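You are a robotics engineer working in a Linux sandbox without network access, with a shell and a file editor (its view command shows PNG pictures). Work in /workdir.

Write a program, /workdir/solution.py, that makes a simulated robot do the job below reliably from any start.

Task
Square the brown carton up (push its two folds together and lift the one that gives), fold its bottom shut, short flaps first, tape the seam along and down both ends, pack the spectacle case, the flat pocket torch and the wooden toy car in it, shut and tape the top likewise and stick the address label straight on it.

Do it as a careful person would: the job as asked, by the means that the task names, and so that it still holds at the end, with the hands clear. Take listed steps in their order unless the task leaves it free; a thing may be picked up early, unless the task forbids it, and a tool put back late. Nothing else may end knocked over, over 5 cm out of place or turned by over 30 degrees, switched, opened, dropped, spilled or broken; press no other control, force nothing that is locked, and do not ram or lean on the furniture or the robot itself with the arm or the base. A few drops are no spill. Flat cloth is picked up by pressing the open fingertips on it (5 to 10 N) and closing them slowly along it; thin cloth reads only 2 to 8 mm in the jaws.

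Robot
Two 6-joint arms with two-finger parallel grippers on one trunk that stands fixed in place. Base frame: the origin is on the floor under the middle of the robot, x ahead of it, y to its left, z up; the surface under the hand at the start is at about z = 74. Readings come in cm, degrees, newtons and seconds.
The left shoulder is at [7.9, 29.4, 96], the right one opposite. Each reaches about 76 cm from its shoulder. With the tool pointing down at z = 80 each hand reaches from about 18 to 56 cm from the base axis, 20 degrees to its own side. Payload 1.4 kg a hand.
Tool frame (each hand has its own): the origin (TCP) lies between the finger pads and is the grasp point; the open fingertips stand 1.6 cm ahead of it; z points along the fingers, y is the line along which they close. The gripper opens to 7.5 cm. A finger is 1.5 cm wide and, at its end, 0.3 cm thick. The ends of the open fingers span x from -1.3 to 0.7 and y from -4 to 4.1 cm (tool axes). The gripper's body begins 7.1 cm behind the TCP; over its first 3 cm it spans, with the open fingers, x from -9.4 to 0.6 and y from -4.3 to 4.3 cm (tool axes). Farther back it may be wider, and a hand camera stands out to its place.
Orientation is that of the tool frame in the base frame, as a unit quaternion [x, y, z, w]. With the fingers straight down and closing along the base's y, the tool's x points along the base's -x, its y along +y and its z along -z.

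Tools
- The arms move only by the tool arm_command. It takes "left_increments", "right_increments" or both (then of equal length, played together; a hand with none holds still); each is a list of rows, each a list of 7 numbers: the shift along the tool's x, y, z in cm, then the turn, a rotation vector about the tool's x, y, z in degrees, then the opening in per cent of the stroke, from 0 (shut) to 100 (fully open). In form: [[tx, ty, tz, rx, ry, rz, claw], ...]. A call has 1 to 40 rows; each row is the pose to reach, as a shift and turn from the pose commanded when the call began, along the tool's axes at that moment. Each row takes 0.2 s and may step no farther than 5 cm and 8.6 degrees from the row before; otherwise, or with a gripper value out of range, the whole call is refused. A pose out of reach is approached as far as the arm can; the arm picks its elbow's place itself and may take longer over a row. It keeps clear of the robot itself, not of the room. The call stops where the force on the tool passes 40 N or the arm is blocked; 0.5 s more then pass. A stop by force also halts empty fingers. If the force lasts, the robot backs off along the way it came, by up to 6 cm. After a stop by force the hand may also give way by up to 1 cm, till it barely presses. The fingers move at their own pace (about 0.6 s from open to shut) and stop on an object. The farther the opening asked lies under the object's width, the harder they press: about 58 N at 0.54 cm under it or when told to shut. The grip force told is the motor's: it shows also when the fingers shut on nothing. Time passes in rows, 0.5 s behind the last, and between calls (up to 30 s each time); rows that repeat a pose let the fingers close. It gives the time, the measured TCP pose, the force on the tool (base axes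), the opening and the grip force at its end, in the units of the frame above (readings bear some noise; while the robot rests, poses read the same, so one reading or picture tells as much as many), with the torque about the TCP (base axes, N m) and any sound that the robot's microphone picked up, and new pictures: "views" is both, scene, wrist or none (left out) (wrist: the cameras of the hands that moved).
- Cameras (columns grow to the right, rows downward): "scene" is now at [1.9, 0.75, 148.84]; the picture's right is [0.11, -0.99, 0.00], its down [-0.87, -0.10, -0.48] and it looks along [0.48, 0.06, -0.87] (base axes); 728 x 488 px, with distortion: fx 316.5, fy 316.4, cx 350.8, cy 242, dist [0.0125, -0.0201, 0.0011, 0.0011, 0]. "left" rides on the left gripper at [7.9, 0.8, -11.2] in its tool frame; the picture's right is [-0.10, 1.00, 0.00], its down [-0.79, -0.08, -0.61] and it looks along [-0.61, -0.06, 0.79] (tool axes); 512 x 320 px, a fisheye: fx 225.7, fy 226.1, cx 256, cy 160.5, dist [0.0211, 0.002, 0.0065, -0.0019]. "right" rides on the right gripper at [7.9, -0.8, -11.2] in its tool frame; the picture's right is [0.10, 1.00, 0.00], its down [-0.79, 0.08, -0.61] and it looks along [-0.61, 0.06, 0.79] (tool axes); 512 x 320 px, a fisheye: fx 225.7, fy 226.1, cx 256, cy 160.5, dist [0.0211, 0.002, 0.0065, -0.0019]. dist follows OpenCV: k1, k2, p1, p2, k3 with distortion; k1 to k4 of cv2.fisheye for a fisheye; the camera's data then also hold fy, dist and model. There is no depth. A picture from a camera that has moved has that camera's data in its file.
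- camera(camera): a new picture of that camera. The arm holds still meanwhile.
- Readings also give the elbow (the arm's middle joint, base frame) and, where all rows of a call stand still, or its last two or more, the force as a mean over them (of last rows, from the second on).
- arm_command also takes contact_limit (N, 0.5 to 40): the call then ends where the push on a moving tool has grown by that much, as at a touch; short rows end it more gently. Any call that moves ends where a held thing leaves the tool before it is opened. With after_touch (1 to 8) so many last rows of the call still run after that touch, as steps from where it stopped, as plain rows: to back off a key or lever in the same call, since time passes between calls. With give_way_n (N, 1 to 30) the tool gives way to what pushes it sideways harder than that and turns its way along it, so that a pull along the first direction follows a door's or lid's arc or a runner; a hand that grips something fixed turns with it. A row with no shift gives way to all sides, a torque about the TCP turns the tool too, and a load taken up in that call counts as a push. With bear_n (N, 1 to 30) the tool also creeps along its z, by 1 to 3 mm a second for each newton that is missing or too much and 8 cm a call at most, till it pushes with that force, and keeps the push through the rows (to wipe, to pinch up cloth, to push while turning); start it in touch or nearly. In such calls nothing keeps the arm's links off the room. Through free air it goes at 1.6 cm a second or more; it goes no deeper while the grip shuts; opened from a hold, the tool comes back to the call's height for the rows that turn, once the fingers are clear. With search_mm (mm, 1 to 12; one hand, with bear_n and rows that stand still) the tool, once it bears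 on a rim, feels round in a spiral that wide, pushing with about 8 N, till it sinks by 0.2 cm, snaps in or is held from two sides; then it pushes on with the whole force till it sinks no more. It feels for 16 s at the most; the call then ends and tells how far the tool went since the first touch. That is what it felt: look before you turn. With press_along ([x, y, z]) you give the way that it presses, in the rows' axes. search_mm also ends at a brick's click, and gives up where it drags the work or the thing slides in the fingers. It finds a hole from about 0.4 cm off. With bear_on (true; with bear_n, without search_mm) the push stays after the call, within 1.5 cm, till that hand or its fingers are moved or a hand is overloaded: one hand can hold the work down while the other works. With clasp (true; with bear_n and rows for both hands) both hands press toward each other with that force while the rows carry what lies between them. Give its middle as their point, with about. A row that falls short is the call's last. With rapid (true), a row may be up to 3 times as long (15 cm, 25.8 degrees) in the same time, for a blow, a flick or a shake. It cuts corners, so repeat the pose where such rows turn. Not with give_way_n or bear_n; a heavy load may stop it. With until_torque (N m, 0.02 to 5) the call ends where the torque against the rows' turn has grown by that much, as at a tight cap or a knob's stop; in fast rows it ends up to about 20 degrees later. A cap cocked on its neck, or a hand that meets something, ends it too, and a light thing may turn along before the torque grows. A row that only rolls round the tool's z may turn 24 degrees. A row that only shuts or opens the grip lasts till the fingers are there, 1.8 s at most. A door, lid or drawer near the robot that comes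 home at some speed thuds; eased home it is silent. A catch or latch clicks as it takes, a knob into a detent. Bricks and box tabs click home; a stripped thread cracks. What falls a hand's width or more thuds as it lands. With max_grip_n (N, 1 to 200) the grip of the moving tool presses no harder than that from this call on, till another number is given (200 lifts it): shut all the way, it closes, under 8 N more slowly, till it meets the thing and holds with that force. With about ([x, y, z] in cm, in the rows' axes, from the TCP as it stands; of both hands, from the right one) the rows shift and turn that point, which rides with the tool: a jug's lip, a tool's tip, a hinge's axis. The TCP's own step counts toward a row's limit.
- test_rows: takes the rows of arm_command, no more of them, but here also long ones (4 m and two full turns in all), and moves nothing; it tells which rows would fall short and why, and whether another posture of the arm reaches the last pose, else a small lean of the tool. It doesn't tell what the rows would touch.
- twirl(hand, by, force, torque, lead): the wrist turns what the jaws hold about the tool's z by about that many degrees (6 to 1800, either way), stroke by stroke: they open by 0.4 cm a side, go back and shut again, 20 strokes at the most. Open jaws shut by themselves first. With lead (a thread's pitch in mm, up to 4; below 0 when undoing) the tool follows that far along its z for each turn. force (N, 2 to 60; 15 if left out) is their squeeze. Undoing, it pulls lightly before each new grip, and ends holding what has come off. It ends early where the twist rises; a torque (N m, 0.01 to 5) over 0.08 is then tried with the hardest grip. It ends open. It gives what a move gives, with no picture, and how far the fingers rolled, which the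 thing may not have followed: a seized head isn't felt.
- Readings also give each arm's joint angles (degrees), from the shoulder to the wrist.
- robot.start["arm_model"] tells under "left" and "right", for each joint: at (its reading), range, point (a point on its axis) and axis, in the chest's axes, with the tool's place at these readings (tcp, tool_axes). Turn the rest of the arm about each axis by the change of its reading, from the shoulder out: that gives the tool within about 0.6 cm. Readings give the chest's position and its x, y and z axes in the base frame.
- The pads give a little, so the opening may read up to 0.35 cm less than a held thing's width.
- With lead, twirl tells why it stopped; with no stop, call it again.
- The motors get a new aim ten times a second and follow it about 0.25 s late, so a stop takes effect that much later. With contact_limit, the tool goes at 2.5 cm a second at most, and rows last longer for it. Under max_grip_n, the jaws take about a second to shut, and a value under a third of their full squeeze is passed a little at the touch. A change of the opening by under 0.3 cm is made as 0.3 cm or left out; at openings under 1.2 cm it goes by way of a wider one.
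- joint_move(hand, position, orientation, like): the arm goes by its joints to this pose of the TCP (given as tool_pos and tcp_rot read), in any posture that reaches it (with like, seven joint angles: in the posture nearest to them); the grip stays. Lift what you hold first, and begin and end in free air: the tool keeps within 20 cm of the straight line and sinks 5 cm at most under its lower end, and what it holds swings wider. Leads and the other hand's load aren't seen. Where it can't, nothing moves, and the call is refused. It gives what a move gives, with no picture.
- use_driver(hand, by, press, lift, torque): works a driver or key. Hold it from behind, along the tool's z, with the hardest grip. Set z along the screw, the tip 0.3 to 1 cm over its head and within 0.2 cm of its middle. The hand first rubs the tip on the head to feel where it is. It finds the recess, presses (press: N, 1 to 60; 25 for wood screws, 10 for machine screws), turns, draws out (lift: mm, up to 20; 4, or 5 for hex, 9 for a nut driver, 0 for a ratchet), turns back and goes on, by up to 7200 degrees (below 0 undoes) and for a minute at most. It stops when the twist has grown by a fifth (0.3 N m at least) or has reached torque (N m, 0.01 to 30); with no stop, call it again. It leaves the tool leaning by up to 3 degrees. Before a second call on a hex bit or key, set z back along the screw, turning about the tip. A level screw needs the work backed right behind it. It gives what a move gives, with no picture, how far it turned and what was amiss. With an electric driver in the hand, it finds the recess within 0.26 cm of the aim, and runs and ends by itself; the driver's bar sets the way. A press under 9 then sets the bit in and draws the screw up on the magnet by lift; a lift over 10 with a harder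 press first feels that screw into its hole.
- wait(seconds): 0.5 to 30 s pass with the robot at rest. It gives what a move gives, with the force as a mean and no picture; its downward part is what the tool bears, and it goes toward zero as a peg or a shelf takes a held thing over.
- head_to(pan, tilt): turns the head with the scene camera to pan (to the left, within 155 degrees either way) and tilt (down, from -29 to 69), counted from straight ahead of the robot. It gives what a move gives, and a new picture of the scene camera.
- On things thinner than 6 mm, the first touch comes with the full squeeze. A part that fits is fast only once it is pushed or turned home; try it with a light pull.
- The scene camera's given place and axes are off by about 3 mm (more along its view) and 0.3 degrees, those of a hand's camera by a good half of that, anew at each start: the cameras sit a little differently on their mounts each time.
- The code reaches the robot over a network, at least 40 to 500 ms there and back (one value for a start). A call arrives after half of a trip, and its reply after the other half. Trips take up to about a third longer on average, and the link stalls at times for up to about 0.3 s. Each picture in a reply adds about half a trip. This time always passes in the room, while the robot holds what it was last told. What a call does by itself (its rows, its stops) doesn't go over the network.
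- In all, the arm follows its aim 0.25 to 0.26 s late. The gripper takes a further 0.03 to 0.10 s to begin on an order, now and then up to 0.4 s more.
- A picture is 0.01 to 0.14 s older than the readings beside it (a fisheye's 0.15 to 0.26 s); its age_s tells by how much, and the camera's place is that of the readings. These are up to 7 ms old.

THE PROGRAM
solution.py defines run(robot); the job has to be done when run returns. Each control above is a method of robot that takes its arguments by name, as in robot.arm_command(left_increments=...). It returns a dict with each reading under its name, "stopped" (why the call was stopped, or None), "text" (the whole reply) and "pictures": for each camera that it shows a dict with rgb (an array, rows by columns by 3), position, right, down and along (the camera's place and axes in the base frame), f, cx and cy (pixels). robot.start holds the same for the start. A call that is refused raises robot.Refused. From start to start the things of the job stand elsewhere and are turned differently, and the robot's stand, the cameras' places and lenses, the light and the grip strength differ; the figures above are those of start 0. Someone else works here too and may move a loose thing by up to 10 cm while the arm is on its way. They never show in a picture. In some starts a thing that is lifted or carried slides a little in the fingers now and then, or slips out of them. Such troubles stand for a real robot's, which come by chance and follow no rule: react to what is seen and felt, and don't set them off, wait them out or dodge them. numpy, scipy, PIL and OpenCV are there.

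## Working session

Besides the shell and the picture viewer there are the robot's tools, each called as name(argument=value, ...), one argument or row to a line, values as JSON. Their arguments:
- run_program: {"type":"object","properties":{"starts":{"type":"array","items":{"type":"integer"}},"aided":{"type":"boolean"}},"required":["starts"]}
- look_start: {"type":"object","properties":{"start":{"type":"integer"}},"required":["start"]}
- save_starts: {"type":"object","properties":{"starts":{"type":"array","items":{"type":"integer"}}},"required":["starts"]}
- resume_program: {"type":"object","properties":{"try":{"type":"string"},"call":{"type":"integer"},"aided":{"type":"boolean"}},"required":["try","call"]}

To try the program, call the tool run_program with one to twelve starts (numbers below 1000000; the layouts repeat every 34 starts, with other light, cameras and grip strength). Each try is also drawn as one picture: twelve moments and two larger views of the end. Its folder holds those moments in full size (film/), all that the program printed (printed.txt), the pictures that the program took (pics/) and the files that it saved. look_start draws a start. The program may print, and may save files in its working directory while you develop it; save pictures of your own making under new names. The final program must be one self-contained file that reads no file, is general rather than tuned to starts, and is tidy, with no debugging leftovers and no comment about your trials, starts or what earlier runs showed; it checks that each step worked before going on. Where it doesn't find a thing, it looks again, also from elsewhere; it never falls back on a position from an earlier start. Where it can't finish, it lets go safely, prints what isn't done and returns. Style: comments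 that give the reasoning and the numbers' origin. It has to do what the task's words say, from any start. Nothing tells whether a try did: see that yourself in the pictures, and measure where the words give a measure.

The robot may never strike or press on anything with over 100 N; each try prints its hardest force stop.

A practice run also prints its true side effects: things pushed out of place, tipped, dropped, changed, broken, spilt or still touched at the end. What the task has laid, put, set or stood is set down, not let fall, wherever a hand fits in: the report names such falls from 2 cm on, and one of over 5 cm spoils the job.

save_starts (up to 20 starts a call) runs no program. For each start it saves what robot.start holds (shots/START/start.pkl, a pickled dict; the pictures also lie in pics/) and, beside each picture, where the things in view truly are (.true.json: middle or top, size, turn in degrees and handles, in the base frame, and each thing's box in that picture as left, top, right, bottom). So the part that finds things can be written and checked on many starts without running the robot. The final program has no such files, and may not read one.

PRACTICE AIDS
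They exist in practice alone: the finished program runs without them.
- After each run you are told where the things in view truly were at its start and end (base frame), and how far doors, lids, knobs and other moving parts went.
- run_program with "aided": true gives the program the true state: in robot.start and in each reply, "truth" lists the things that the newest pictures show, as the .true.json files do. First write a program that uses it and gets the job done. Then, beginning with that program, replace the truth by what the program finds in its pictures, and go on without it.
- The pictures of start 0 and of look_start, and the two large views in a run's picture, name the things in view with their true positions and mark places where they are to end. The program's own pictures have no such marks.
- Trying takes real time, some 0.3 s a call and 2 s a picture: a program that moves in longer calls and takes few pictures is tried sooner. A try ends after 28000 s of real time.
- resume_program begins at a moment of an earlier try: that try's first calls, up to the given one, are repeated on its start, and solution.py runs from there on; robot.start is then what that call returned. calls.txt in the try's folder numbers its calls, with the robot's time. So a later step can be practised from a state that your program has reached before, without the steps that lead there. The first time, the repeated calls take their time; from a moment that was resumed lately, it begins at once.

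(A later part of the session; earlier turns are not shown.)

```bash
cd /workdir; cat src/steps1.py src/steps6.py src/steps7.py
```

```text
# ---------------------------------------------------------------- keeping track
# Both arms turned out to the sides, and head poses (pan, tilt). From the first, the whole table shows.
PARKED = {hand: chain(hand, vec(yaw, -5, 5, 80, 0, 0))[0] for hand, yaw in zip(HANDS, (82, -82))}
HEAD_POSES = [(-12, 58), (20, 55), (-40, 55), (-12, 40)]
OPEN = 7.5
LOOSE = [*GOODS, "tape gun"]


class Job(Arms):
    """The arms, and what is known about the things on the table."""

    def __init__(self, robot):
        super().__init__(robot)
        self.places, self.colours, self.head = {}, {}, None
        self.held, self.packed = {}, set()  # by hand: a loose thing, the grip on it and where it was taken
        self.outline = self.carton = self.bench = self.gun_home = None
        self.label_grip, self.label_laid = None, False
        self.reserved = np.zeros((0, 4))  # balls round what the coming moves will sweep over

    def put(self, name, T):
        self.places[name], self.blocks[name] = T, KINDS[name].blocks(T)
        if name == "carton":
            self.walls = []

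    def remove(self, name):
        self.places.pop(name, None)
        self.blocks.pop(name, None)

    def put_carton(self, carton):
        self.remove("carton")
        self.carton, self.blocks["carton"], self.walls = carton, carton.hull(), carton.blocks()

    def reserve(self, spheres=np.zeros((0, 4))):
        self.reserved = spheres[spheres[:, 2] - spheres[:, 3] < TABLE + 8]

    def others(self, *names):
        return [block for name, blocks in self.blocks.items() if name not in names for block in blocks]

    def inside_edge(self, points):
        """How far the points all are within the table's edge."""
        return min(cv2.pointPolygonTest(self.outline, (float(p[0]), float(p[1])), True) for p in points)

    def pinching(self, hand):
        return CARD / 3 < self.width(hand) < 1

    def back_off(self, hand):
        """Draws a hand back along its fingers till it is clear of the carton, and in from a full stretch."""
        for _ in range(4):
            T = self.at(hand)
            goals = [shifted(drawn_back(T, 5.5), up * Z - inward * outward(hand, T)) for inward in (0, 1.5, 3) for up in (1.5, 0)]
            with contextlib.suppress(Stopped):
                self.move(hand, max(goals, key=lambda goal: min(5, solve(hand, goal)[1])), step=1.2)
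            if room(self.body(hand), self.blocks.get("carton", ())) > 0:
                return

    def park(self, *hands):
        for hand in hands:
            if differ(self.aim[hand], self.at(hand), 2, 8):
                # The hand still bears on something.
                self.move(hand, shifted(self.at(hand), 5 * Z))
            if gap(self.aim[hand], PARKED[hand])[0] > 1:
                self.travel(hand, PARKED[hand])

    def look(self, camera="scene", head=HEAD_POSES[0]):
        if camera == "scene" and head != self.head:
            reply, self.head = self.call("head_to", pan=head[0], tilt=head[1]), head
        else:
            reply = self.call("camera", camera=camera)
        pic = reply["pictures"][camera]
        colour = table_colour(pic["rgb"])
        if colour is not None:
            self.colours[camera] = colour
        if not self.colours:
            raise Failed("cannot see the table")
        colour = self.colours.get(camera, next(iter(self.colours.values())))
        return Sight(pic, colour, self.at(camera)[:3, 3] if camera in HANDS else None)

    def find(self, name, sight):
        """Looks for a thing where no other one is known to be. Tells whether it showed."""
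        known = self.places.get(name)
        if sight.fisheye:
            allowed = sight.draw([prism(known, circle(0, 0, 32), 0, 0)]) > 0
        else:
            allowed = grown(sight.draw([prism(pose(TABLE * Z), self.outline[:, 0], 0, 0)]), 3)
        solids = [solid for n, T in self.places.items() if n != name for solid in KINDS[n].solids(T)]
        if solids:
            allowed &= ~grown(sight.draw(solids), 3)
        T = KINDS[name].find(sight, allowed)
        if T is not None:
            # The goods are the same from either end: keep the end that was meant.
            turn = 180 if name in GOODS and known is not None and T[:3, 0] @ known[:3, 0] < 0 else 0
            self.put(name, T @ pose(0 * Z, rot(Z, turn)))
        return T is not None

    def review(self, sight):
        """Finds again the things that have been moved, so that the table shows where they lay. True if none has."""
        outlines = {name: sight.draw(KINDS[name].solids(T)) > 0 for name, T in self.places.items() if name in LOOSE}
        moved = [name for name, outline in outlines.items() if (outline & sight.mask("table")).sum() > 0.4 * outline.sum()]
        for name in moved:
            self.find(name, sight)
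        return not moved

    def search(self, *names):
        """Looks for things with the head, from pose to pose and with the free arms out of the way."""
        self.park(*[hand for hand in HANDS if hand not in self.held])
        for head in HEAD_POSES:
            sight = self.look(head=head)
            if self.outline is None:
                self.outline = sight.table()
            names = [name for name in names if not self.find(name, sight)]
            if not names:
                return
        raise Failed("cannot find the " + ", ".join(names))

    def printed(self, sight):
        """The leaflet's pixels. Its drawings have the card's colour."""
        return grown(sight.draw(KINDS["leaflet"].solids(self.places["leaflet"])), 2)

    def fit_carton(self, sight, guess, shear, around):
        """Fits the carton's place on the table, and its shear within so many degrees. None if it doesn't fit."""
        def model(x, y, yaw, more=0):
            return guess.but(shear=guess.shear + more).moved(vec(x, y, 0), yaw).resting()

        hidden = sight.behind(np.vstack([self.body(hand) for hand in HANDS]), 0.7) & ~sight.mask("table")
        # The goods and the label show amid the card.
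        card = sight.mask("card", "tape")
        hidden |= sight.mask("red", "blue", "lime") | binary_fill_holes(card)
        score = np.where(card, ~self.printed(sight), -1.0 * ~hidden)
        shifts = np.linspace(-around, around, 2 * int(around / 2.5) + 1)
        shears = [(more,) for more in np.linspace(-shear, shear, 5)] if shear else [()]
        starts = [(x, y, 0, *more) for x in shifts for y in shifts for more in shears]
        found, share, against = sight.fit(score, lambda *p: model(*p).panels(), starts, (2, 2, 8, 10)[:len(starts[0])])
        drawn = sight.draw(model(*found).panels())
        known = [solid for name, T in self.places.items() for solid in KINDS[name].solids(T)]
        beside = sight.mask("card") & grown(drawn, 20) & ~grown(drawn | sight.draw(known), 2)
        if TRACE > 1: print("      fit %.2f %.2f %.3f" % (share, against, beside.sum() / drawn.sum()))
        return model(*found) if share > 0.25 and against < 0.08 and beside.sum() < 0.06 * drawn.sum() else None

    def see_carton(self, guess, shear=0):
        """Looks for the carton near the guess and then up to 10 cm from it, each time from three head poses."""
        for around, head in itertools.product((1.5, 10), HEAD_POSES[:3]):
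            sight = self.look(head=head)
            self.review(sight)
            carton = self.fit_carton(sight, guess, shear, around)
            if carton:
                self.put_carton(carton)
                return carton
        return None


def footing(job, place, overhang):
    """How well the carton stands there: away from the feeder and the leaflet, and not farther over the table's edge."""
    body = Block(place @ pose(10 * Z), (LENGTH + 0.7, WIDTH + 0.7, 20))
    free = room(body.balls(), job.blocks["label"] + job.blocks["leaflet"])
    return min(free, 6) + 2 * min(job.inside_edge(corners(body)) + overhang, 0)


def choose_bench(job):
    """Where the carton is to stand for folding and packing.

    By the joints' ranges, both hands can pinch its flaps if its seam heads -57 degrees through (46, -23). Nearer to the
    robot, the seam has to be farther right and more across, or the left hand would meet the robot's stand.
    """
    def place(nearer, aside, turn):
        return lying(46 - nearer, -23 - 0.4 * nearer + aside, -57 - 1.3 * nearer + turn)

    def worth(nearer, aside, turn):
        return footing(job, place(nearer, aside, turn), -1) - 0.25 * abs(nearer) - 0.3 * abs(aside) - 0.2 * abs(turn)

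    return place(*max(itertools.product(range(-3, 9), (-4, -2, 0, 2, 4), (-5, 0, 5)), key=lambda choice: worth(*choice)))


def taping_place(job):
    """Around (42.5, -19.5) and with a heading of -48 degrees, the gun reaches both ends and the arms pass each other."""
    return max((lying(42.5 + x, -19.5 + y, -48) for x in (-2, 0, 1.5, 3) for y in (-3, 0, 2)),
               key=lambda T: footing(job, T, 2) - 0.5 * math.dist(T[:2, 3], (42.5, -19.5)))


def bench_room(job):
    """The part of the table that the carton takes up at the bench, with room for shearing it and for the tape gun."""
    return Block(job.bench @ pose(-1.5 * X), (41, 23, 40))


# ---------------------------------------------------------------- the label
LABEL_HELD = vec(-4.3, 0, 0)  # the finger ends stop 1 cm short of the feeder
LABEL_ASIDE = 3.6  # from the seam, so that the label lies on one flap as on the leaflet


def label_grip(flip, slant, pitch=0):
    """The jaws over and under the end of the label that juts out."""
    return tip_at(LABEL_HELD, rot(Y, pitch) @ frame(heading(slant), y=flip * Z))


def label_place(carton):
    return carton.T @ pose([0, LABEL_ASIDE, HEIGHT / 2 + CARD])


def laying(place, flip, slant, pitch):
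    """The hand comes down till the label, drooping head first, has slid out flat. The lower finger stays clear of the top."""
    return [shifted(place @ label_grip(flip, slant, pitch), up * Z) for up in (10, 4, 1.0)]


def label_plan(job, carton):
    """At the feeder the forearm is low, so it has to keep well clear of the carton."""
    label, place = job.places["label"], label_place(carton)

    def way(flip, slant, taking, pitch):
        T = label @ label_grip(flip, slant, taking)
        return [shifted(T, -4 * label[:3, 0]), shifted(T, 0.2 * Z), shifted(T, 7 * Z + label[:3, 0]), *laying(place, flip, slant, pitch)]

    around = job.blocks["label"][:1] + [Block(carton.T, vec(LENGTH, WIDTH, HEIGHT) + 4)]
    return job.choose("left", way, [(1, -1), (0, -15, 15, -30, 30), (0, 10, 20, 30), (20, 26, 32)], opening=[4, 4, 0, 0, 0, 0],
                      cost=lambda flip, slant, taking, pitch: 0.03 * (abs(slant) + taking + pitch - 20), enough=2.0,
                      skip=["label", "carton"], work=[around] * 3 + [carton.blocks()] * 3)


def labelling_place(job):
    """The nearest place for the carton that leaves the left hand room at the feeder."""
    best = (label_plan(job, job.carton).score + 0.5, job.carton.T)
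    for shift in sorted(itertools.product((-8, -4, 0, 4), (-14, -10, -6, 0, 6), [0]), key=np.linalg.norm):
        carton = job.carton.moved(vec(*shift))
        free = min(room(filled(carton.hull()), job.others("carton")), job.inside_edge(corners(carton.hull()[0])) + 4)
        if best[0] < 0 and free > 1.5 and any(shift):
            best = max(best, (label_plan(job, carton).score, carton.T), key=lambda entry: entry[0])
    return best[1]


def see_label(job, place):
    """Where the label lies on the carton, from its white part between the head and the end that may still be held up."""
    sight = job.look()
    white = ~grown(~grown(sight.mask("grey") & (sight.light > 0.1), 2), 2)
    score = np.where(white, 1.0, np.where(sight.mask("card", "tape"), -1.0, 0.0))
    flat = sight.draw([prism(place @ pose(5 * X), oblong(14, 18), 0, 0)]) > 0

    def solids(x, y, yaw):
        return [prism(place @ pose([x, y, 0], rot(Z, yaw)) @ pose(-0.9 * X), oblong(LABEL[0] - 1.8, LABEL[1]), 0, 0)]

    (x, y, yaw), share, against = sight.fit(score * flat, solids, [(0, y, 0) for y in (-2, 0, 2)], (1.5, 1.5, 8))
    if TRACE or KEEP.get("label"): print("   label %.1f %.1f %.1f" % (x, y, yaw), round(share, 2), round(against, 2), true_label(job))
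    return place @ pose([x, y, 0], rot(Z, yaw)) if share > 0.25 and against < 0.1 else None


@again_if_missed
def take_label(job, deeper):
    """Peels the label off its feeder."""
    job.search("label")
    slide_to(job, labelling_place(job), 1.5, 10)
    job.park("right")
    label, plan = job.places["label"], feasible(label_plan(job, job.carton), "reach the label")
    job.opening["left"] = 4
    job.travel("left", plan.way[0])
    if job.find("label", job.look()) and differ(job.places["label"], label, 1.2, 6):
        raise Missed("the label has moved")
    job.settle({"left": plan.way[0]}, turn=True)
    job.move("left", job.ahead("left", shifted(plan.way[1], deeper * label[:3, 0])), step=1)
    for _ in range(3):
        job.jaws("left", 0)
        # With the feeder's plate between them the jaws read 0.3 cm. Opened wide, they would pull the sticky label down.
        if job.width("left") < 0.15:
            break
        job.jaws("left", 1.0)
        job.move("left", shifted(job.aim["left"], -0.8 * label[:3, 0]), step=0.5)
    else:
        raise Failed("cannot get hold of the label")
    job.label_grip = plan.choice[0], plan.choice[1], plan.choice[3]
    job.move("left", plan.way[2], step=0.8)


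def lay_label(job):
    """Holds the label flat on the carton, where it slides freely till it is pressed, and puts it straight by sight."""
    if not job.label_grip:
        take_label(job, 0)
    elif job.find("label", job.look()):
        take_label(job, 0.8)
    flip, slant, pitch = job.label_grip
    job.load["left"] = Block(inv(label_grip(flip, slant)) @ pose([1, 0, -1.5]), (9, LABEL[1], 3)).balls()
    job.travel("left", laying(label_place(job.carton), flip, slant, pitch)[0], step=3, turn=6)
    job.load["left"] = job.load["left"][:0]
    place = aim = label_place(see_again(job))
    for _ in range(3):
        over, near, low = laying(aim, flip, slant, pitch)
        job.move("left", job.ahead("left", near), step=1.5, turn=4)
        job.move("left", job.ahead("left", low), step=0.7)
        seen = see_label(job, place)
        if seen is None:
            job.move("left", over)
            raise Failed("the label does not show on the carton")
        if not differ(seen, place, 1.2, 2.5):
            break
        job.move("left", job.ahead("left", near), step=1)
        aim = place @ inv(seen) @ aim
    else:
        job.move("left", job.ahead("left", laying(aim, flip, slant, pitch)[2]), step=0.7, turn=3)


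def stick_label(job):
    """The right hand presses the label's head on before the left one lets go, and then rubs all of it down. That would
    drag the carton along, so the left hand holds it by the near flap."""
    if not job.label_laid:
        lay_label(job)
    carton, place = job.carton, label_place(job.carton)
    strokes = [apply(place, [x, y, 0]) for x, y in ((3.5, 0), (-4.8, 0), (-4.8, 2.5), (4.8, 2.5), (4.8, -2.5), (-4.8, -2.5), (0, 0), (5, 0))]
    corner = apply(carton.T, [-7.5, -4.5, HEIGHT / 2 + CARD])
    pin = feasible(job.choose("left", lambda pitch, swing: come_down(pointing(corner, pitch, bearing(carton.seam) + swing)),
                              [(25, 35, 45), (-15, 0, 15, 30)], cost=lambda pitch, swing: 0.03 * abs(pitch - 35) + 0.02 * abs(swing),
                              opening=0, skip=["carton"], work=[carton.blocks()] * 2, enough=2.0), "hold the carton").way

    def way(*slope):
        return [pointing(p, *slope) for p in [strokes[0] + 5 * Z, *strokes]]

    mates = [job.body("left")] * 2 + job.shapes("left", pin[1:], 0) * (len(strokes) - 1)
    plan = feasible(job.choose("right", way, [(80, 70, 60, 50), range(-60, 101, 20), (0, 90, -90, 180)], opening=0, skip=["carton"],
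                               cost=lambda pitch, azimuth, roll: 0.02 * (80 - pitch), enough=2.5, mates=mates,
                               work=[carton.blocks()] * len(mates)), "press the label on")
    job.opening["right"] = 0
    job.travel("right", plan.way[0])
    job.move("right", job.ahead("right", shifted(plan.way[1], 1.5 * Z)), step=1)
    job.feel(["right"], -Z, 4, 0.25)
    if job.label_grip:
        job.label_grip, job.label_laid = None, True
        job.jaws("left", 1.2)
        job.move("left", *[shifted(job.aim["left"], -back * place[:3, 0] + up * Z) for back, up in ((4, 0.4), (7, 5))], step=1)
    job.opening["left"] = 0
    job.travel("left", pin[0])
    job.press("left", pin[1], -18 * Z)
    job.move("right", *[shifted(job.aim["right"], p - strokes[0]) for p in strokes[1:]], step=1)
    job.move("right", shifted(job.aim["right"], 6 * Z))
    job.move("left", pin[0], step=1.2)
    job.park(*HANDS)
    place = label_place(see_again(job))
    seen = see_label(job, place)
    if seen is None or differ(seen, place, 3, 5):
        raise Failed("the label is not straight on the carton")


# ---------------------------------------------------------------- the job
def survey(job):
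    job.search(*KINDS)
    job.bench = choose_bench(job)


def form_carton(job):
    if "carton" in job.places:
        square_up(job)
    job.park("right")
    stand_up(job)
    set_square(job)


def drop_flap(job, hand):
    """Opens a pinch on a flap, which springs back halfway. A finger may be under it, so the jaws open only a little."""
    carton = job.carton
    if carton and carton.upper:
        k = min(range(4), key=lambda k: math.dist(job.tip(hand), carton.on_flap(k, carton.upper[k], FLAP / 2)))
        job.carton = carton.folded(k, carton.upper[k] / 2)
    job.jaws(hand, 2.0)


def free_hands(job):
    """Lets go of the carton, takes the hands away and lays down what they hold. A label stays in the fingers."""
    for hand in HANDS:
        with contextlib.suppress(Stopped):
            if hand in job.held:
                job.move(hand, shifted(job.at(hand), 3 * Z), step=1.2)
            elif job.pinching(hand):
                drop_flap(job, hand)
    for hand in sorted(HANDS, key=lambda h: h in job.held):
        if room(job.body(hand), job.others()) < 0:
            job.back_off(hand)
        if hand in job.held and job.width(hand) > 1.2:
            set_down(job, hand)
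        elif hand in job.held:
            let_go(job, hand)
        job.park(hand)


def take_stock(job):
    """Looks again for all that can have moved."""
    job.reserve()
    if "carton" in job.places:
        has_opened(job)
    else:
        see_again(job, 0 if job.carton.shear == 90 else 20)
    job.search(*[name for name in LOOSE if name not in job.packed])


STEPS = [("find the things", survey), ("square the carton up", form_carton),
         ("fold the bottom shut", shut_end), ("tape the bottom", tape_seam),
         ("turn the carton over", turn_over), ("pack the goods", pack),
         ("fold the top shut", shut_end), ("tape the top", tape_seam),
         ("stick the label on", stick_label)]


def attempt(job, step, tries=3):
    """A step goes on from the state that it finds. So after any trouble it is begun again, with free hands and a new look."""
    for again in range(tries):
        try:
            if again and job.bench is not None:
                free_hands(job)
                take_stock(job)
            step(job)
            return True
        except Exception as trouble:
            print("Trouble:", trouble)
            if TRACE: where(trouble)
    return False


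def do_job(job):
    undone = [what for what, _ in itertools.dropwhile(lambda entry: attempt(job, entry[1]), STEPS)]
    attempt(job, free_hands)
    if job.gun_home is not None and not attempt(job, return_gun):
        undone.append("lay the tape gun back")
    attempt(job, free_hands)
    print("Not done: " + "; ".join(undone) if undone else "The carton is packed, taped and labelled.")
```

```bash
cd /workdir; cat src/arms.py; cat src/dbg.py
```

```text
# ---------------------------------------------------------------- moving
class Failed(Exception):
    """A step did not work and the job cannot go on."""


class Stopped(Failed):
    """A move ended early, for the hand met something."""


class Slipped(Stopped):
    """A move ended early, for the hand lost what it held."""


class Missed(Failed):
    """A thing was not where the hand went for it."""


def differ(A, B, shift, turn):
    """Whether two poses are more than so many centimetres or degrees apart."""
    return max(np.divide(gap(A, B), (shift, turn))) > 1


def other(hand):
    return HANDS[hand == "left"]


def tip_at(p, R):
    """The tool pose that has the finger ends at p."""
    return pose(p - R @ TIP, R)


def pointing(p, pitch, azimuth, roll=0):
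    """Finger ends at p, pointing down by pitch. With no roll the jaws are level and the camera is below."""
    z = heading(azimuth) * cos(pitch) - Z * sin(pitch)
    return tip_at(p, frame(z, y=heading(azimuth + 90)) @ rot(Z, roll))


def drawn_back(T, by):
    return T @ pose([0, 0, -by])


def outward(hand, T):
    """The level way from an arm's shoulder to a pose."""
    return unit((T[:3, 3] - BASE[hand]) * vec(1, 1, 0))


def steps(A, B, step, turn):
    d, a = gap(A, B)
    return max(1, int(np.ceil(max(d / step, a / turn) - 1e-6)))


Plan = namedtuple("Plan", "score choice way")


def strictly(free):
    """A lack of room counts fourfold where the robot itself would stop short."""
    return min(free, 4 * free)


def feasible(plan, what, least=-3.0):
    """The balls round the hand are generous, so a plan may cut into them a little."""
    if plan.score < least:
        raise Failed("found no way to " + what)
    return plan


class Arms:
    """Turns poses in the base frame into rows, and keeps track of what was commanded."""

    def __init__(self, robot):
        self.robot, self.heard = robot, []
        self.note(robot.start)
        self.aim = {h: self.at(h) for h in HANDS}
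        self.opening = {h: self.width(h) for h in HANDS}
        self.load = {h: np.zeros((0, 4)) for h in HANDS}  # balls round a held thing, in the tool frame
        self.blocks, self.walls = {}, []  # what stands in the room, by name, and the carton's own walls and flaps
        self.missed = []  # poses in which the jaws have just failed to get hold
        self.random = np.random.default_rng(0)

    def note(self, reply):
        if "left_tool_pos" in reply:
            self.now = reply
        self.heard += reply.get("text", "").partition("heard:")[2].split("\n")[0].replace(",", " ").split()
        return reply

    def call(self, name, **args):
        try:
            return self.note(getattr(self.robot, name)(**args))
        except self.robot.Refused as refusal:
            raise Failed("the robot refused a call: %s" % refusal) from refusal

    def at(self, hand):
        return pose(self.now[hand + "_tool_pos"], Rot.from_quat(self.now[hand + "_tcp_rot"]).as_matrix())

    def tip(self, hand):
        return apply(self.at(hand), TIP)

    def lag(self, hand):
        return self.tip(hand) - apply(self.aim[hand], TIP)

    def width(self, hand):
        return self.now[hand + "_grip_width"]

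    def force(self, hand):
        return vec(*self.now[hand + "_ft_force"])

    def play(self, paths, **options):
        """One row for each pose."""
        count = max(map(len, paths.values()))
        paths = {h: p + p[-1:] * (count - len(p)) for h, p in paths.items()}
        for i in range(0, count, 40):
            for h, path in paths.items():
                moves = [inv(self.aim[h]) @ T for T in path[i:i + 40]]
                claw = float(np.clip(self.opening[h] / 0.075, 0, 100))
                options[h + "_increments"] = [[*M[:3, 3].tolist(), *rotvec(M[:3, :3]).tolist(), claw] for M in moves]
            reply = self.call("arm_command", **options)
            for h, path in paths.items():
                short = reply["stopped"] or h + " hand out of reach" in reply["text"]
                self.aim[h] = self.at(h) if short else path[i:i + 40][-1]
            slipped = "left the tool" in str(reply["stopped"])
            if slipped and all(self.opening[h] > 2 for h in paths):
                # Jaws that are not shut have only brushed something.
                row = i + int(re.search(r"row (\d+)", reply["stopped"])[1]) - 1
                return self.glide(**{h: path[row:] for h, path in paths.items()})
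            if reply["stopped"]:
                raise (Slipped if slipped else Stopped)("a move was %s" % reply["stopped"])

    def glide(self, left=(), right=(), step=2.5, turn=7, hold=0, **options):
        """Straight moves through the given poses, both hands in step."""
        ways = {h: list(w) for h, w in zip(HANDS, (left, right)) if len(w)}
        paths, last = {h: [] for h in ways}, dict(self.aim)
        for i in range(max(map(len, ways.values()))):
            goals = {h: w[min(i, len(w) - 1)] for h, w in ways.items()}
            n = max(steps(last[h], T, step, turn) for h, T in goals.items())
            for h, T in goals.items():
                paths[h] += [blend(last[h], T, (k + 1) / n) for k in range(n)]
            last = goals
        self.play({h: p + p[-1:] * hold for h, p in paths.items()}, **options)

    def move(self, hand, *way, **options):
        self.glide(**{hand: way}, **options)

    def jaws(self, hand, opening, **options):
        self.opening[hand] = opening
        self.play({hand: [self.aim[hand]] * 3}, **options)

    def ahead(self, hand, T):
        """The command that brings the hand to T if it lags as it does now."""
        return T @ inv(self.at(hand)) @ self.aim[hand]

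    def settle(self, goals, within=0.25, axes=(1, 1, 1), turn=False):
        """Makes up for the soft joints' lag till the readings are at the goals. Gives the lag by hand."""
        if turn:
            self.glide(**{h: [self.ahead(h, T)] for h, T in goals.items()})
        for _ in range(2):
            errors = {h: (T[:3, 3] - self.at(h)[:3, 3]) * axes for h, T in goals.items()}
            if max(np.linalg.norm(e) for e in errors.values()) < within:
                break
            self.glide(**{h: [shifted(self.aim[h], np.clip(e, -1.5, 1.5))] for h, e in errors.items()})
        return {h: self.aim[h][:3, 3] - T[:3, 3] for h, T in goals.items()}

    def feel(self, hands, way, force=5.0, step=0.3, farthest=3.0):
        """Edges the hands on till each meets something. Gives where their finger ends then read.

        The hands must have come that way already, so that the joints' friction is in the first reading. Steps are
        short since an upright hand is as stiff as 30 N a centimetre.
        """
        before = {h: self.force(h) @ way for h in hands}
        going = list(hands)
        for _ in range(int(farthest / step)):
            self.glide(**{h: [shifted(self.aim[h], step * way)] for h in going})
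            going = [h for h in going if before[h] - self.force(h) @ way < force]
            if not going:
                break
        return {h: self.tip(h) for h in hands}

    def press(self, hand, T, force):
        """Pushes with the finger ends at T, and puts the push right by its reading. Along the fingers the hand is so stiff
        that an error of a few millimetres would drive them into the card."""
        goal, free, push = self.ahead(hand, T), self.force(hand), 0.6 * force
        # The command for a push lies centimetres to the side, so the hand has to touch first.
        self.move(hand, goal, step=1)
        for _ in range(3):
            self.move(hand, loaded(hand, goal, (push, apply(T, TIP))), step=1, hold=2)
            if (self.tip(hand) - apply(T, TIP)) @ unit(force) > 1.5:
                raise Stopped("there is nothing to press on")
            push = push + 0.8 * (force + self.force(hand) - free)

    def body(self, hand):
        """Balls round an arm where it is now."""
        return self.shape(hand, solve(hand, self.at(hand))[0])

    def shape(self, hand, q, opening=None):
        """Balls round an arm and what it holds."""
        b = balls(hand, q, self.opening[hand] if opening is None else opening)
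        load = self.load[hand]
        if len(load):
            b = np.vstack([np.column_stack([apply(chain(hand, q)[0], load[:, :3]), load[:, 3]]), b])
        return b

    def shapes(self, hand, way, opening=None):
        return [self.shape(hand, solve(hand, T)[0], w) for T, w in zip(way, np.broadcast_to(opening, len(way)))]

    def clearances(self, hand, q, mate):
        """The room between an arm and each thing that it could run into."""
        b = self.shape(hand, q)
        return vec(*[room(b, blocks) for blocks in (*self.blocks.values(), self.walls)],
                   (b[:, 2] - b[:, 3]).min() - TABLE, own_room(hand, b), between(b, mate))

    def route(self, hand, goal, keep=3.0):
        """Joint angles along a free way to a pose: straight if possible, else by two random trees."""
        mate = self.body(other(hand))
        ends = [np.clip(solve(hand, T)[0], Q_LO + 0.5, Q_HI - 0.5) for T in (self.aim[hand], goal)]
        tight = [self.clearances(hand, q, mate) for q in ends]
        places = [chain(hand, q)[0][:3, 3] for q in ends]

        def free(q):
            # Less room has to do close to an end that has less itself.
            p = chain(hand, q)[0][:3, 3]
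            need = np.minimum(*[c - 0.9 / keep + 0.15 * np.linalg.norm(p - e) for c, e in zip(tight, places)])
            return all(self.clearances(hand, q, mate) > np.minimum(keep, need))

        def joined(a, b):
            n = int(np.abs((b - a) * vec(1, 1, 0.8, 0.5, 0.5, 0.4)).max() / 2) + 1
            return all(free(a + (b - a) * k / n) for k in sorted(range(1, n + 1), key=lambda k: -(k & -k)))

        if joined(*ends):
            return ends
        trees = [[(q, None)] for q in ends]
        for tree, T in zip(trees, (self.aim[hand], goal)):
            # From a tight spot, the way out is mostly upward or backward.
            for q, margin in (solve(hand, shifted(drawn_back(T, back), up * Z)) for back in (0, 6) for up in (5, 14)):
                if margin > 0 and joined(tree[0][0], q):
                    tree.append((q, tree[0]))
        lo = np.maximum(np.minimum(*ends) - 50, vec(-100, -60, -70, -80, -75, -112))
        hi = np.minimum(np.maximum(*ends) + 50, vec(100, 80, 80, 84, 75, 112))
        for k in range(1200):
            mine, theirs = trees[k % 2], trees[1 - k % 2]
            target = theirs[k // 2][0] if k < 2 * len(theirs) and k < 10 else self.random.uniform(lo, hi)
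            near = min(mine, key=lambda node: np.linalg.norm(node[0] - target))
            q = near[0] + (target - near[0]) * min(1, 35 / np.linalg.norm(target - near[0]))
            if not joined(near[0], q):
                continue
            mine.append((q, near))
            meet = min(theirs, key=lambda node: np.linalg.norm(node[0] - q))
            if joined(q, meet[0]):
                halves = [[], []]
                for half, node in zip(halves, (mine[-1], meet) if k % 2 == 0 else (meet, mine[-1])):
                    while node:
                        half.append(node[0])
                        node = node[1]
                way = halves[0][::-1] + halves[1]
                for _ in range(40):
                    i, j = sorted(self.random.choice(len(way) - 1, 2))
                    a, b = (way[n] + (way[n + 1] - way[n]) * self.random.uniform() for n in (i, j))
                    if i < j and joined(a, b):
                        way[i + 1:j + 1] = [a, b]
                return way
        if keep > 1:
            return self.route(hand, goal, keep / 2)
        raise Failed("found no free way for the %s arm" % hand)

    def travel(self, hand, goal, step=4.0, turn=8.0):
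        """A move through free air, round whatever is known to stand there."""
        for _ in range(3):
            self.play({hand: self.rows_to(hand, goal, step, turn)})
            # No friction or load drags a hand this far: the robot has cut a move short, and its aim is not the one noted here.
            if not differ(self.at(hand), goal, *((4.5, 13) if len(self.load[hand]) else (1.1, 5))):
                return
            self.aim[hand] = self.at(hand)
        raise Failed("the %s arm does not get through" % hand)

    def rows_to(self, hand, goal, step, turn):
        way = self.route(hand, goal)
        fine = [chain(hand, a + (b - a) * t)[0] for a, b in zip(way, way[1:])
                for t in np.linspace(0, 1, int(np.abs(b - a).max() * 1.5) + 2)[1:]][:-1] + [goal]
        path, last = [], self.aim[hand]
        for T, after in zip(fine, fine[1:] + [None]):
            if after is None or steps(last, after, step, turn) > 1:
                n = steps(last, T, step, turn)
                path += [blend(last, T, (k + 1) / n) for k in range(n)]
                last = T
        return path

    def rate(self, hand, way, opening=None, skip=(), work=None, mates=None, floor=-99.0):
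        """The least room along a way, in cm; 5 degrees to a joint's limit count as 1 cm.

        For each pose, opening may give the jaws' width, work the blocks that the finger ends work on,
        and mates the other arm's balls.
        """
        blocks = [k for name, ks in self.blocks.items() if name not in skip for k in ks]
        solved, held = [], len(self.load[hand])
        worst = 99.0 if all(differ(T, bad, 1.5, 10) for T in way for bad in self.missed) else -0.5
        for T in way:
            q, margin = solve(hand, T)
            worst = min(worst, strictly(margin / 5))
            if worst <= floor:
                return worst
            solved.append(q)
        for i, (q, width) in enumerate(zip(solved, np.broadcast_to(opening, len(way)))):
            b = self.shape(hand, q, width)
            # The finger ends are meant to touch; what lies behind them may come close, if it must.
            rest = np.delete(b[held:], FINGER_ENDS, 0)
            near = min(room(rest, work[i] if work else ()), (rest[:, 2] - rest[:, 3]).min() - TABLE)
            worst = min(worst, room(b, blocks), strictly(own_room(hand, b)), 2.5 * near)
            if mates:
                worst = min(worst, strictly(between(b, mates[i])))
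            if worst <= floor:
                break
        return worst

    def choose(self, hand, make, choices, cost=None, enough=3.0, **rating):
        """Of the ways that make() gives for the choices (if any), the one with the most room, less its cost."""
        best = Plan(-99.0, None, None)
        priced = [(cost(*choice) if cost else 0, choice) for choice in itertools.product(*choices)]
        for price, choice in sorted(priced, key=lambda entry: entry[0]):
            way = make(*choice) if enough - price > best.score else None
            if way:
                score = min(enough, self.rate(hand, way, floor=best.score + price, **rating)) - price
                if score > best.score:
                    best = Plan(score, choice, way)
        return best

    def choose_both(self, make, choices, **options):
        """Ways that the two hands can go at the same time; choices and ways are given by hand."""
        alone = {h: self.choose(h, partial(make, h), choices, **options) for h in HANDS}
        best = Plan(-99.0, None, None)
        if min(plan.score for plan in alone.values()) <= best.score:
            return best
        for first in HANDS:
            score, choice, way = alone[first]
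            second = other(first)
            mates = self.shapes(first, way, options.get("opening"))
            mate = self.choose(second, partial(make, second), choices, mates=mates, **options)
            if min(score, mate.score) > best.score:
                best = Plan(min(score, mate.score), {first: choice, second: mate.choice}, {first: way, second: mate.way})
            if best.score >= min(plan.score for plan in alone.values()):
                break
        return best

import pickle, json, time, os, sys, itertools, traceback
np.set_printoptions(precision=1, suppress=True, linewidth=170)
VERBOSE=False; DRY=False; TRUTH={}; LOG=[]; KEEP={}; RESUME=None; JOB=[]
def snapshot(s): return pickle.dumps(({k:v for k,v in vars(s).items() if k not in('robot','now')},KEEP)) if False else pickle.dumps((plain({k:v for k,v in vars(s).items() if k not in('robot','now','random')}),plain(KEEP)))
def plain(v):
    if isinstance(v,Block): return ('#B',v.T,v.half*2)
    if isinstance(v,Carton): return ('#C',v.T,v.shear,v.upper,v.lower)
    if isinstance(v,dict): return {k:plain(x) for k,x in v.items()}
    if isinstance(v,list): return [plain(x) for x in v]
    return v
def unplain(v):
    if isinstance(v,tuple) and v and isinstance(v[0],str) and v[0] in('#B','#C'): return (Block if v[0]=='#B' else Carton)(*v[1:])
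    if isinstance(v,dict): return {k:unplain(x) for k,x in v.items()}
    if isinstance(v,list): return [unplain(x) for x in v]
    return v
_note=Arms.note
def note(s,r):
    if r.get('truth') and (r.get('pictures') or {}).get('scene') is not None:
        for k in [k for k,v in TRUTH.items() if 'now' in v]: del TRUTH[k]
    for t in r.get('truth') or []: TRUTH[t['name'].replace('brown carton ','')]=t
    LOG.append({k:v for k,v in r.items() if k!='pictures'})
    if 'heard:' in r.get('text',''):
        heard=r['text'].split('heard:')[1].split('\n')[0].strip()
        if heard.replace('rip','').strip(', ') not in('','nothing'): print('   heard',len(LOG)-1,heard[:60])
    return _note(s,r)
Arms.note=note
def mark(tag):
    s=JOB[0]; LOG[-1]['job']=snapshot(s); LOG[-1]['known']=dict(TRUTH); LOG[-1]['tag']=tag
    print(f"== {tag} #{len(LOG)-1} t{s.now['t']:.0f} cpu{time.process_time():.0f}")
_play=Arms.play
def play(s,paths,**k):
    for h,p in paths.items():
        m=min(solve(h,T)[1] for T in p)
        if m<-1: print('  !! margin',len(LOG),h,round(m,1),solve(h,min(p,key=lambda T:solve(h,T)[1]))[0].round(),[f.name for f in traceback.extract_stack() if f.name not in('play','glide','move','jaws','follow','travel','settle')][-1])
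    try: _play(s,paths,**k)
    finally:
        r=s.now; LOG[-1]['job']=snapshot(s)
        notes=[l for l in r['text'].split('\n') if l and not any(l.startswith(w) for w in('t:','left_','right_','chest','head pan','left joints allow','right joints allow','stops so far','heard'))]
        for h,p in paths.items():
            M=s.at(h); LOG[-1][h+'_cmd']=p[-1]
            if VERBOSE or r['stopped'] or notes: print(f"#{len(LOG)-1} t{r['t']:.0f} {h[0]}",M[:3,3].round(1),'e',(M[:3,3]-p[-1][:3,3]).round(1),round(gap(M,p[-1])[1]),'F',s.force(h).round(),'w',s.width(h),(r['stopped'] or '')[:90],' | '.join(notes)[:140])
Arms.play=play
_init=Job.__init__
def init(s,robot):
    _init(s,robot); JOB[:]=[s]
    if RESUME:
        import base64,zlib
        R=pickle.loads(zlib.decompress(base64.b64decode(RESUME))); TRUTH.update(R['truth'])
        j,k=pickle.loads(R['job']); vars(s).update(unplain(j)); KEEP.update(unplain(k))
    LOG[-1].update(job=snapshot(s),known=dict(TRUTH))
Job.__init__=init
WHY={}
def why(s,hand,way,opening=None,skip=(),work=None,mates=None,**k):
    out=[]; held=len(s.load[hand])
    for i,(T,w) in enumerate(zip(way,np.broadcast_to(opening,len(way)))):
        q,m=solve(hand,T); j=np.minimum(q-Q_LO,Q_HI-q); out.append((m/5,i,'q%d=%d'%(j.argmin(),q[j.argmin()]) if j.min()<=m+1e-6 else 'reach'))
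        b=s.shape(hand,q,w); rest=np.delete(b[held:],FINGER_ENDS,0); ids=np.delete(np.arange(len(b)-held),FINGER_ENDS)
        for n,ks in s.blocks.items():
            if n not in skip: out.append((room(b,ks),i,n))
        out.append((own_room(hand,b),i,'own')); out.append((2.5*((rest[:,2]-rest[:,3]).min()-TABLE),i,'table'))
        for n,blk in enumerate(work[i] if work else()):
            d=blk.distance(rest[:,:3])-rest[:,3]; out.append((2.5*d.min(),i,'work%d/ball%d'%(n,ids[d.argmin()])))
        if mates: out.append((between(b,mates[i]),i,'mate'))
    return '%s %s@%d=%.1f'%(hand[0],*min(out)[:0:-1],min(out)[0])
_choose=Arms.choose
def choose(s,hand,make,choices,cost=None,enough=3.0,**k):
    p=_choose(s,hand,make,choices,cost,enough,**k)
    if p.way: WHY[id(p.way)]=(p.way,why(s,hand,p.way,**k))
    return p
Arms.choose=choose
_feasible=feasible
def feasible(plan,what,least=-3.0):
    ways=plan.way.values() if isinstance(plan.way,dict) else [plan.way]
    if isinstance(plan.way,np.ndarray): return (print('  plan',round(float(plan.score),1),what,'()',plan.choice[0],plan.way[:2,3]) if VERBOSE or DRY or plan.score<0 or KEEP.get('plans') else 0) or _feasible(plan,what,least)
    if VERBOSE or DRY or plan.score<0 or KEEP.get('plans'): print('  plan',round(float(plan.score),1),what,tuple(plan.choice.values()) if isinstance(plan.choice,dict) else plan.choice,*[WHY.get(id(w),'--')[1] for w in ways])
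    return _feasible(plan,what,least)
def state(tag=''):
    t=TRUTH; c=t.get('brown carton',{})
    g=lambda k:round(t[k]['now']) if k in t else '-'
    if c: print('   TRUTH',tag,c.get('centre'),c.get('yaw'),c.get('tilt'),'walls',*[g(k+' wall') for k in('left','back','right')],'bot',*[g(k+' bottom flap') for k in('left','right','front','back')],'top',*[g(k+' top flap') for k in('left','right','front','back')])
def see(job,tag=''):
    if not DRY: job.look(); state(tag)
_see=Job.see_carton
def see_carton(s,guess,*a,**k):
    K=_see(s,guess,*a,**k); c=TRUTH.get('brown carton')
    if K is None: print('   carton not seen')
    elif c:
        e=min([K.side(i)[0]+.17*K.side(i)[2]-c['centre'] for i in(1,3)],key=np.linalg.norm); w=[TRUTH[n]['now'] for n in('left wall','right wall') if n in TRUTH]
        print('   seen',K.middle,round(bearing(K.seam)),round(K.shear),'moved',(K.middle-guess.middle)[:2],'err',e,round(wrap(bearing(K.seam)-c['yaw'],180)),'true shear',w[:1],'tilt',c['tilt'])
    return K
Job.see_carton=see_carton
def traced(f,n):
    def g(job,*a,**k):
        r=f(job,*a,**k)
        if KEEP.get('plans'): see(job)
        mark('moved '+a[0] if n.startswith('move_') else n+' '+a[0] if n=='pack_good' else n); return r
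    return g
for _n in 'slide_to bend_short_flap iron_short_flap spread_near_flap hold_short_flaps finish_long_flap draw_tape move_good move_gun slide_carton square_up stand_up set_square shut_end tape_seam lay_over turn_over pack_good take_label lay_label stick_label press_long_flaps spread_long_flaps take_stock return_gun survey'.split():
    if _n in globals(): globals()[_n]=traced(globals()[_n],_n)
STEPS=[(w,globals()[f.__name__]) for w,f in STEPS]
TRACE=False
def true_roller(job,seam):
    if DRY or TRACE<2: return ''
    job.look(); g=TRUTH.get('blue tape gun'); G=job.at('right')@inv(TAPING_GRIP); d=vec(*g['centre'])-apply(G,[-14.15,5,0]); return vec(d@seam.way,d@cross(seam.way,Z),d[2])
def true_label(job):
    l,c=TRUTH.get('address label'),TRUTH.get('brown carton')
    return l and c and 'true yaw %.0f'%wrap(l['yaw']-c['yaw'],90)+' tilt %d z'%l['tilt']+str(l.get('foot_top_z'))
def dry_patch():
    def roller(s,job):
        p=(job.aim['right']@inv(TAPING_GRIP))[:3,3]-s.top; a,z=p@s.way,p[2]
        f=sys._getframe(1).f_locals.get('stages',[(0,3)])[-1]; a,z=f[0],f[1]
        return (END,-1,0) if a>END-.5 and z>0 else (a+2*(a<-10),1.2,0) if z>1.1 else (END*np.sign(a),z,0)
    Arms.press=lambda s,h,T,f:s.move(h,T); Seam.centre=lambda *a:0; Squeeze.slack=lambda s:-1.2; Seam.roller=roller; _d=draw_tape; Sight0=type('S',(),dict(mask=lambda s,*a:np.zeros((2,2),bool),draw=lambda s,*a:np.ones((2,2)))); _l=Job.look; Job.look=lambda s,*a,**k:(_l(s,*a,**k),Sight0())[1]
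    Job.review=lambda s,sight:True; globals().update(see_which=lambda job,*g:job.put_carton(g[1]) or job.park(*HANDS),flap_left_up=lambda job:0,seam_gapes=lambda job:False,see_label=lambda job,place:place); globals().update(shows_inside=lambda job,name:True,tape_shows=lambda job:True,draw_tape=lambda job:_d(job) or True)
def where(e):
    print('FAILED' if DRY else '   at #%d'%(len(LOG)-1),repr(e)[:100 if DRY else 0],[f'{f.name}:{f.lineno}' for f in traceback.extract_tb(e.__traceback__)[1:] if f.name not in('g','repeated','feasible','play','glide','move')])
    if DRY: raise SystemExit
def finish():
    pickle.dump(LOG,open('log.pkl','wb')); print(' '*2600)
def run(robot):
    job=Job(robot)
    try: main(job)
    except SystemExit: pass
    except Exception as e:
        print('FAILED',repr(e),[f'{f.name}:{f.lineno}' for f in traceback.extract_tb(e.__traceback__)[2:] if f.name not in('g','repeated','feasible','play','glide','move')]); KEEP['failed']=repr(e)
    if not DRY: job.call('head_to',pan=150,tilt=-20); finish()
def probe(job,tag=''):
    see(job,tag)
    for h in HANDS: print('      ',h[0],'tip',job.tip(h),'lag',job.tip(h)-apply(job.aim[h],TIP),'F',job.force(h).round())

_follow=Squeeze.follow
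def follow(s,stages,**k):
    if not KEEP.get('probe') or DRY or len(stages)<3 or stages[0][0]>stages[-1][0]: return _follow(s,stages,**k)
    for st in stages:
        _follow(s,[st],**k); j=s.job; j.look(); c=TRUTH['brown carton']; w=[TRUTH[n]['now'] for n in('left wall','right wall') if n in TRUTH]
        print('     cmd',st[0],round(st[1]),'true',w[:1],'tilt',c['tilt'],'z',c['centre'][2],'slack %.1f'%s.slack(),*[(j.tip(h)[2]-s.unloaded(h)[2]).round(1) for h in HANDS],*[j.force(h)[1:].round() for h in HANDS])
Squeeze.follow=follow
```

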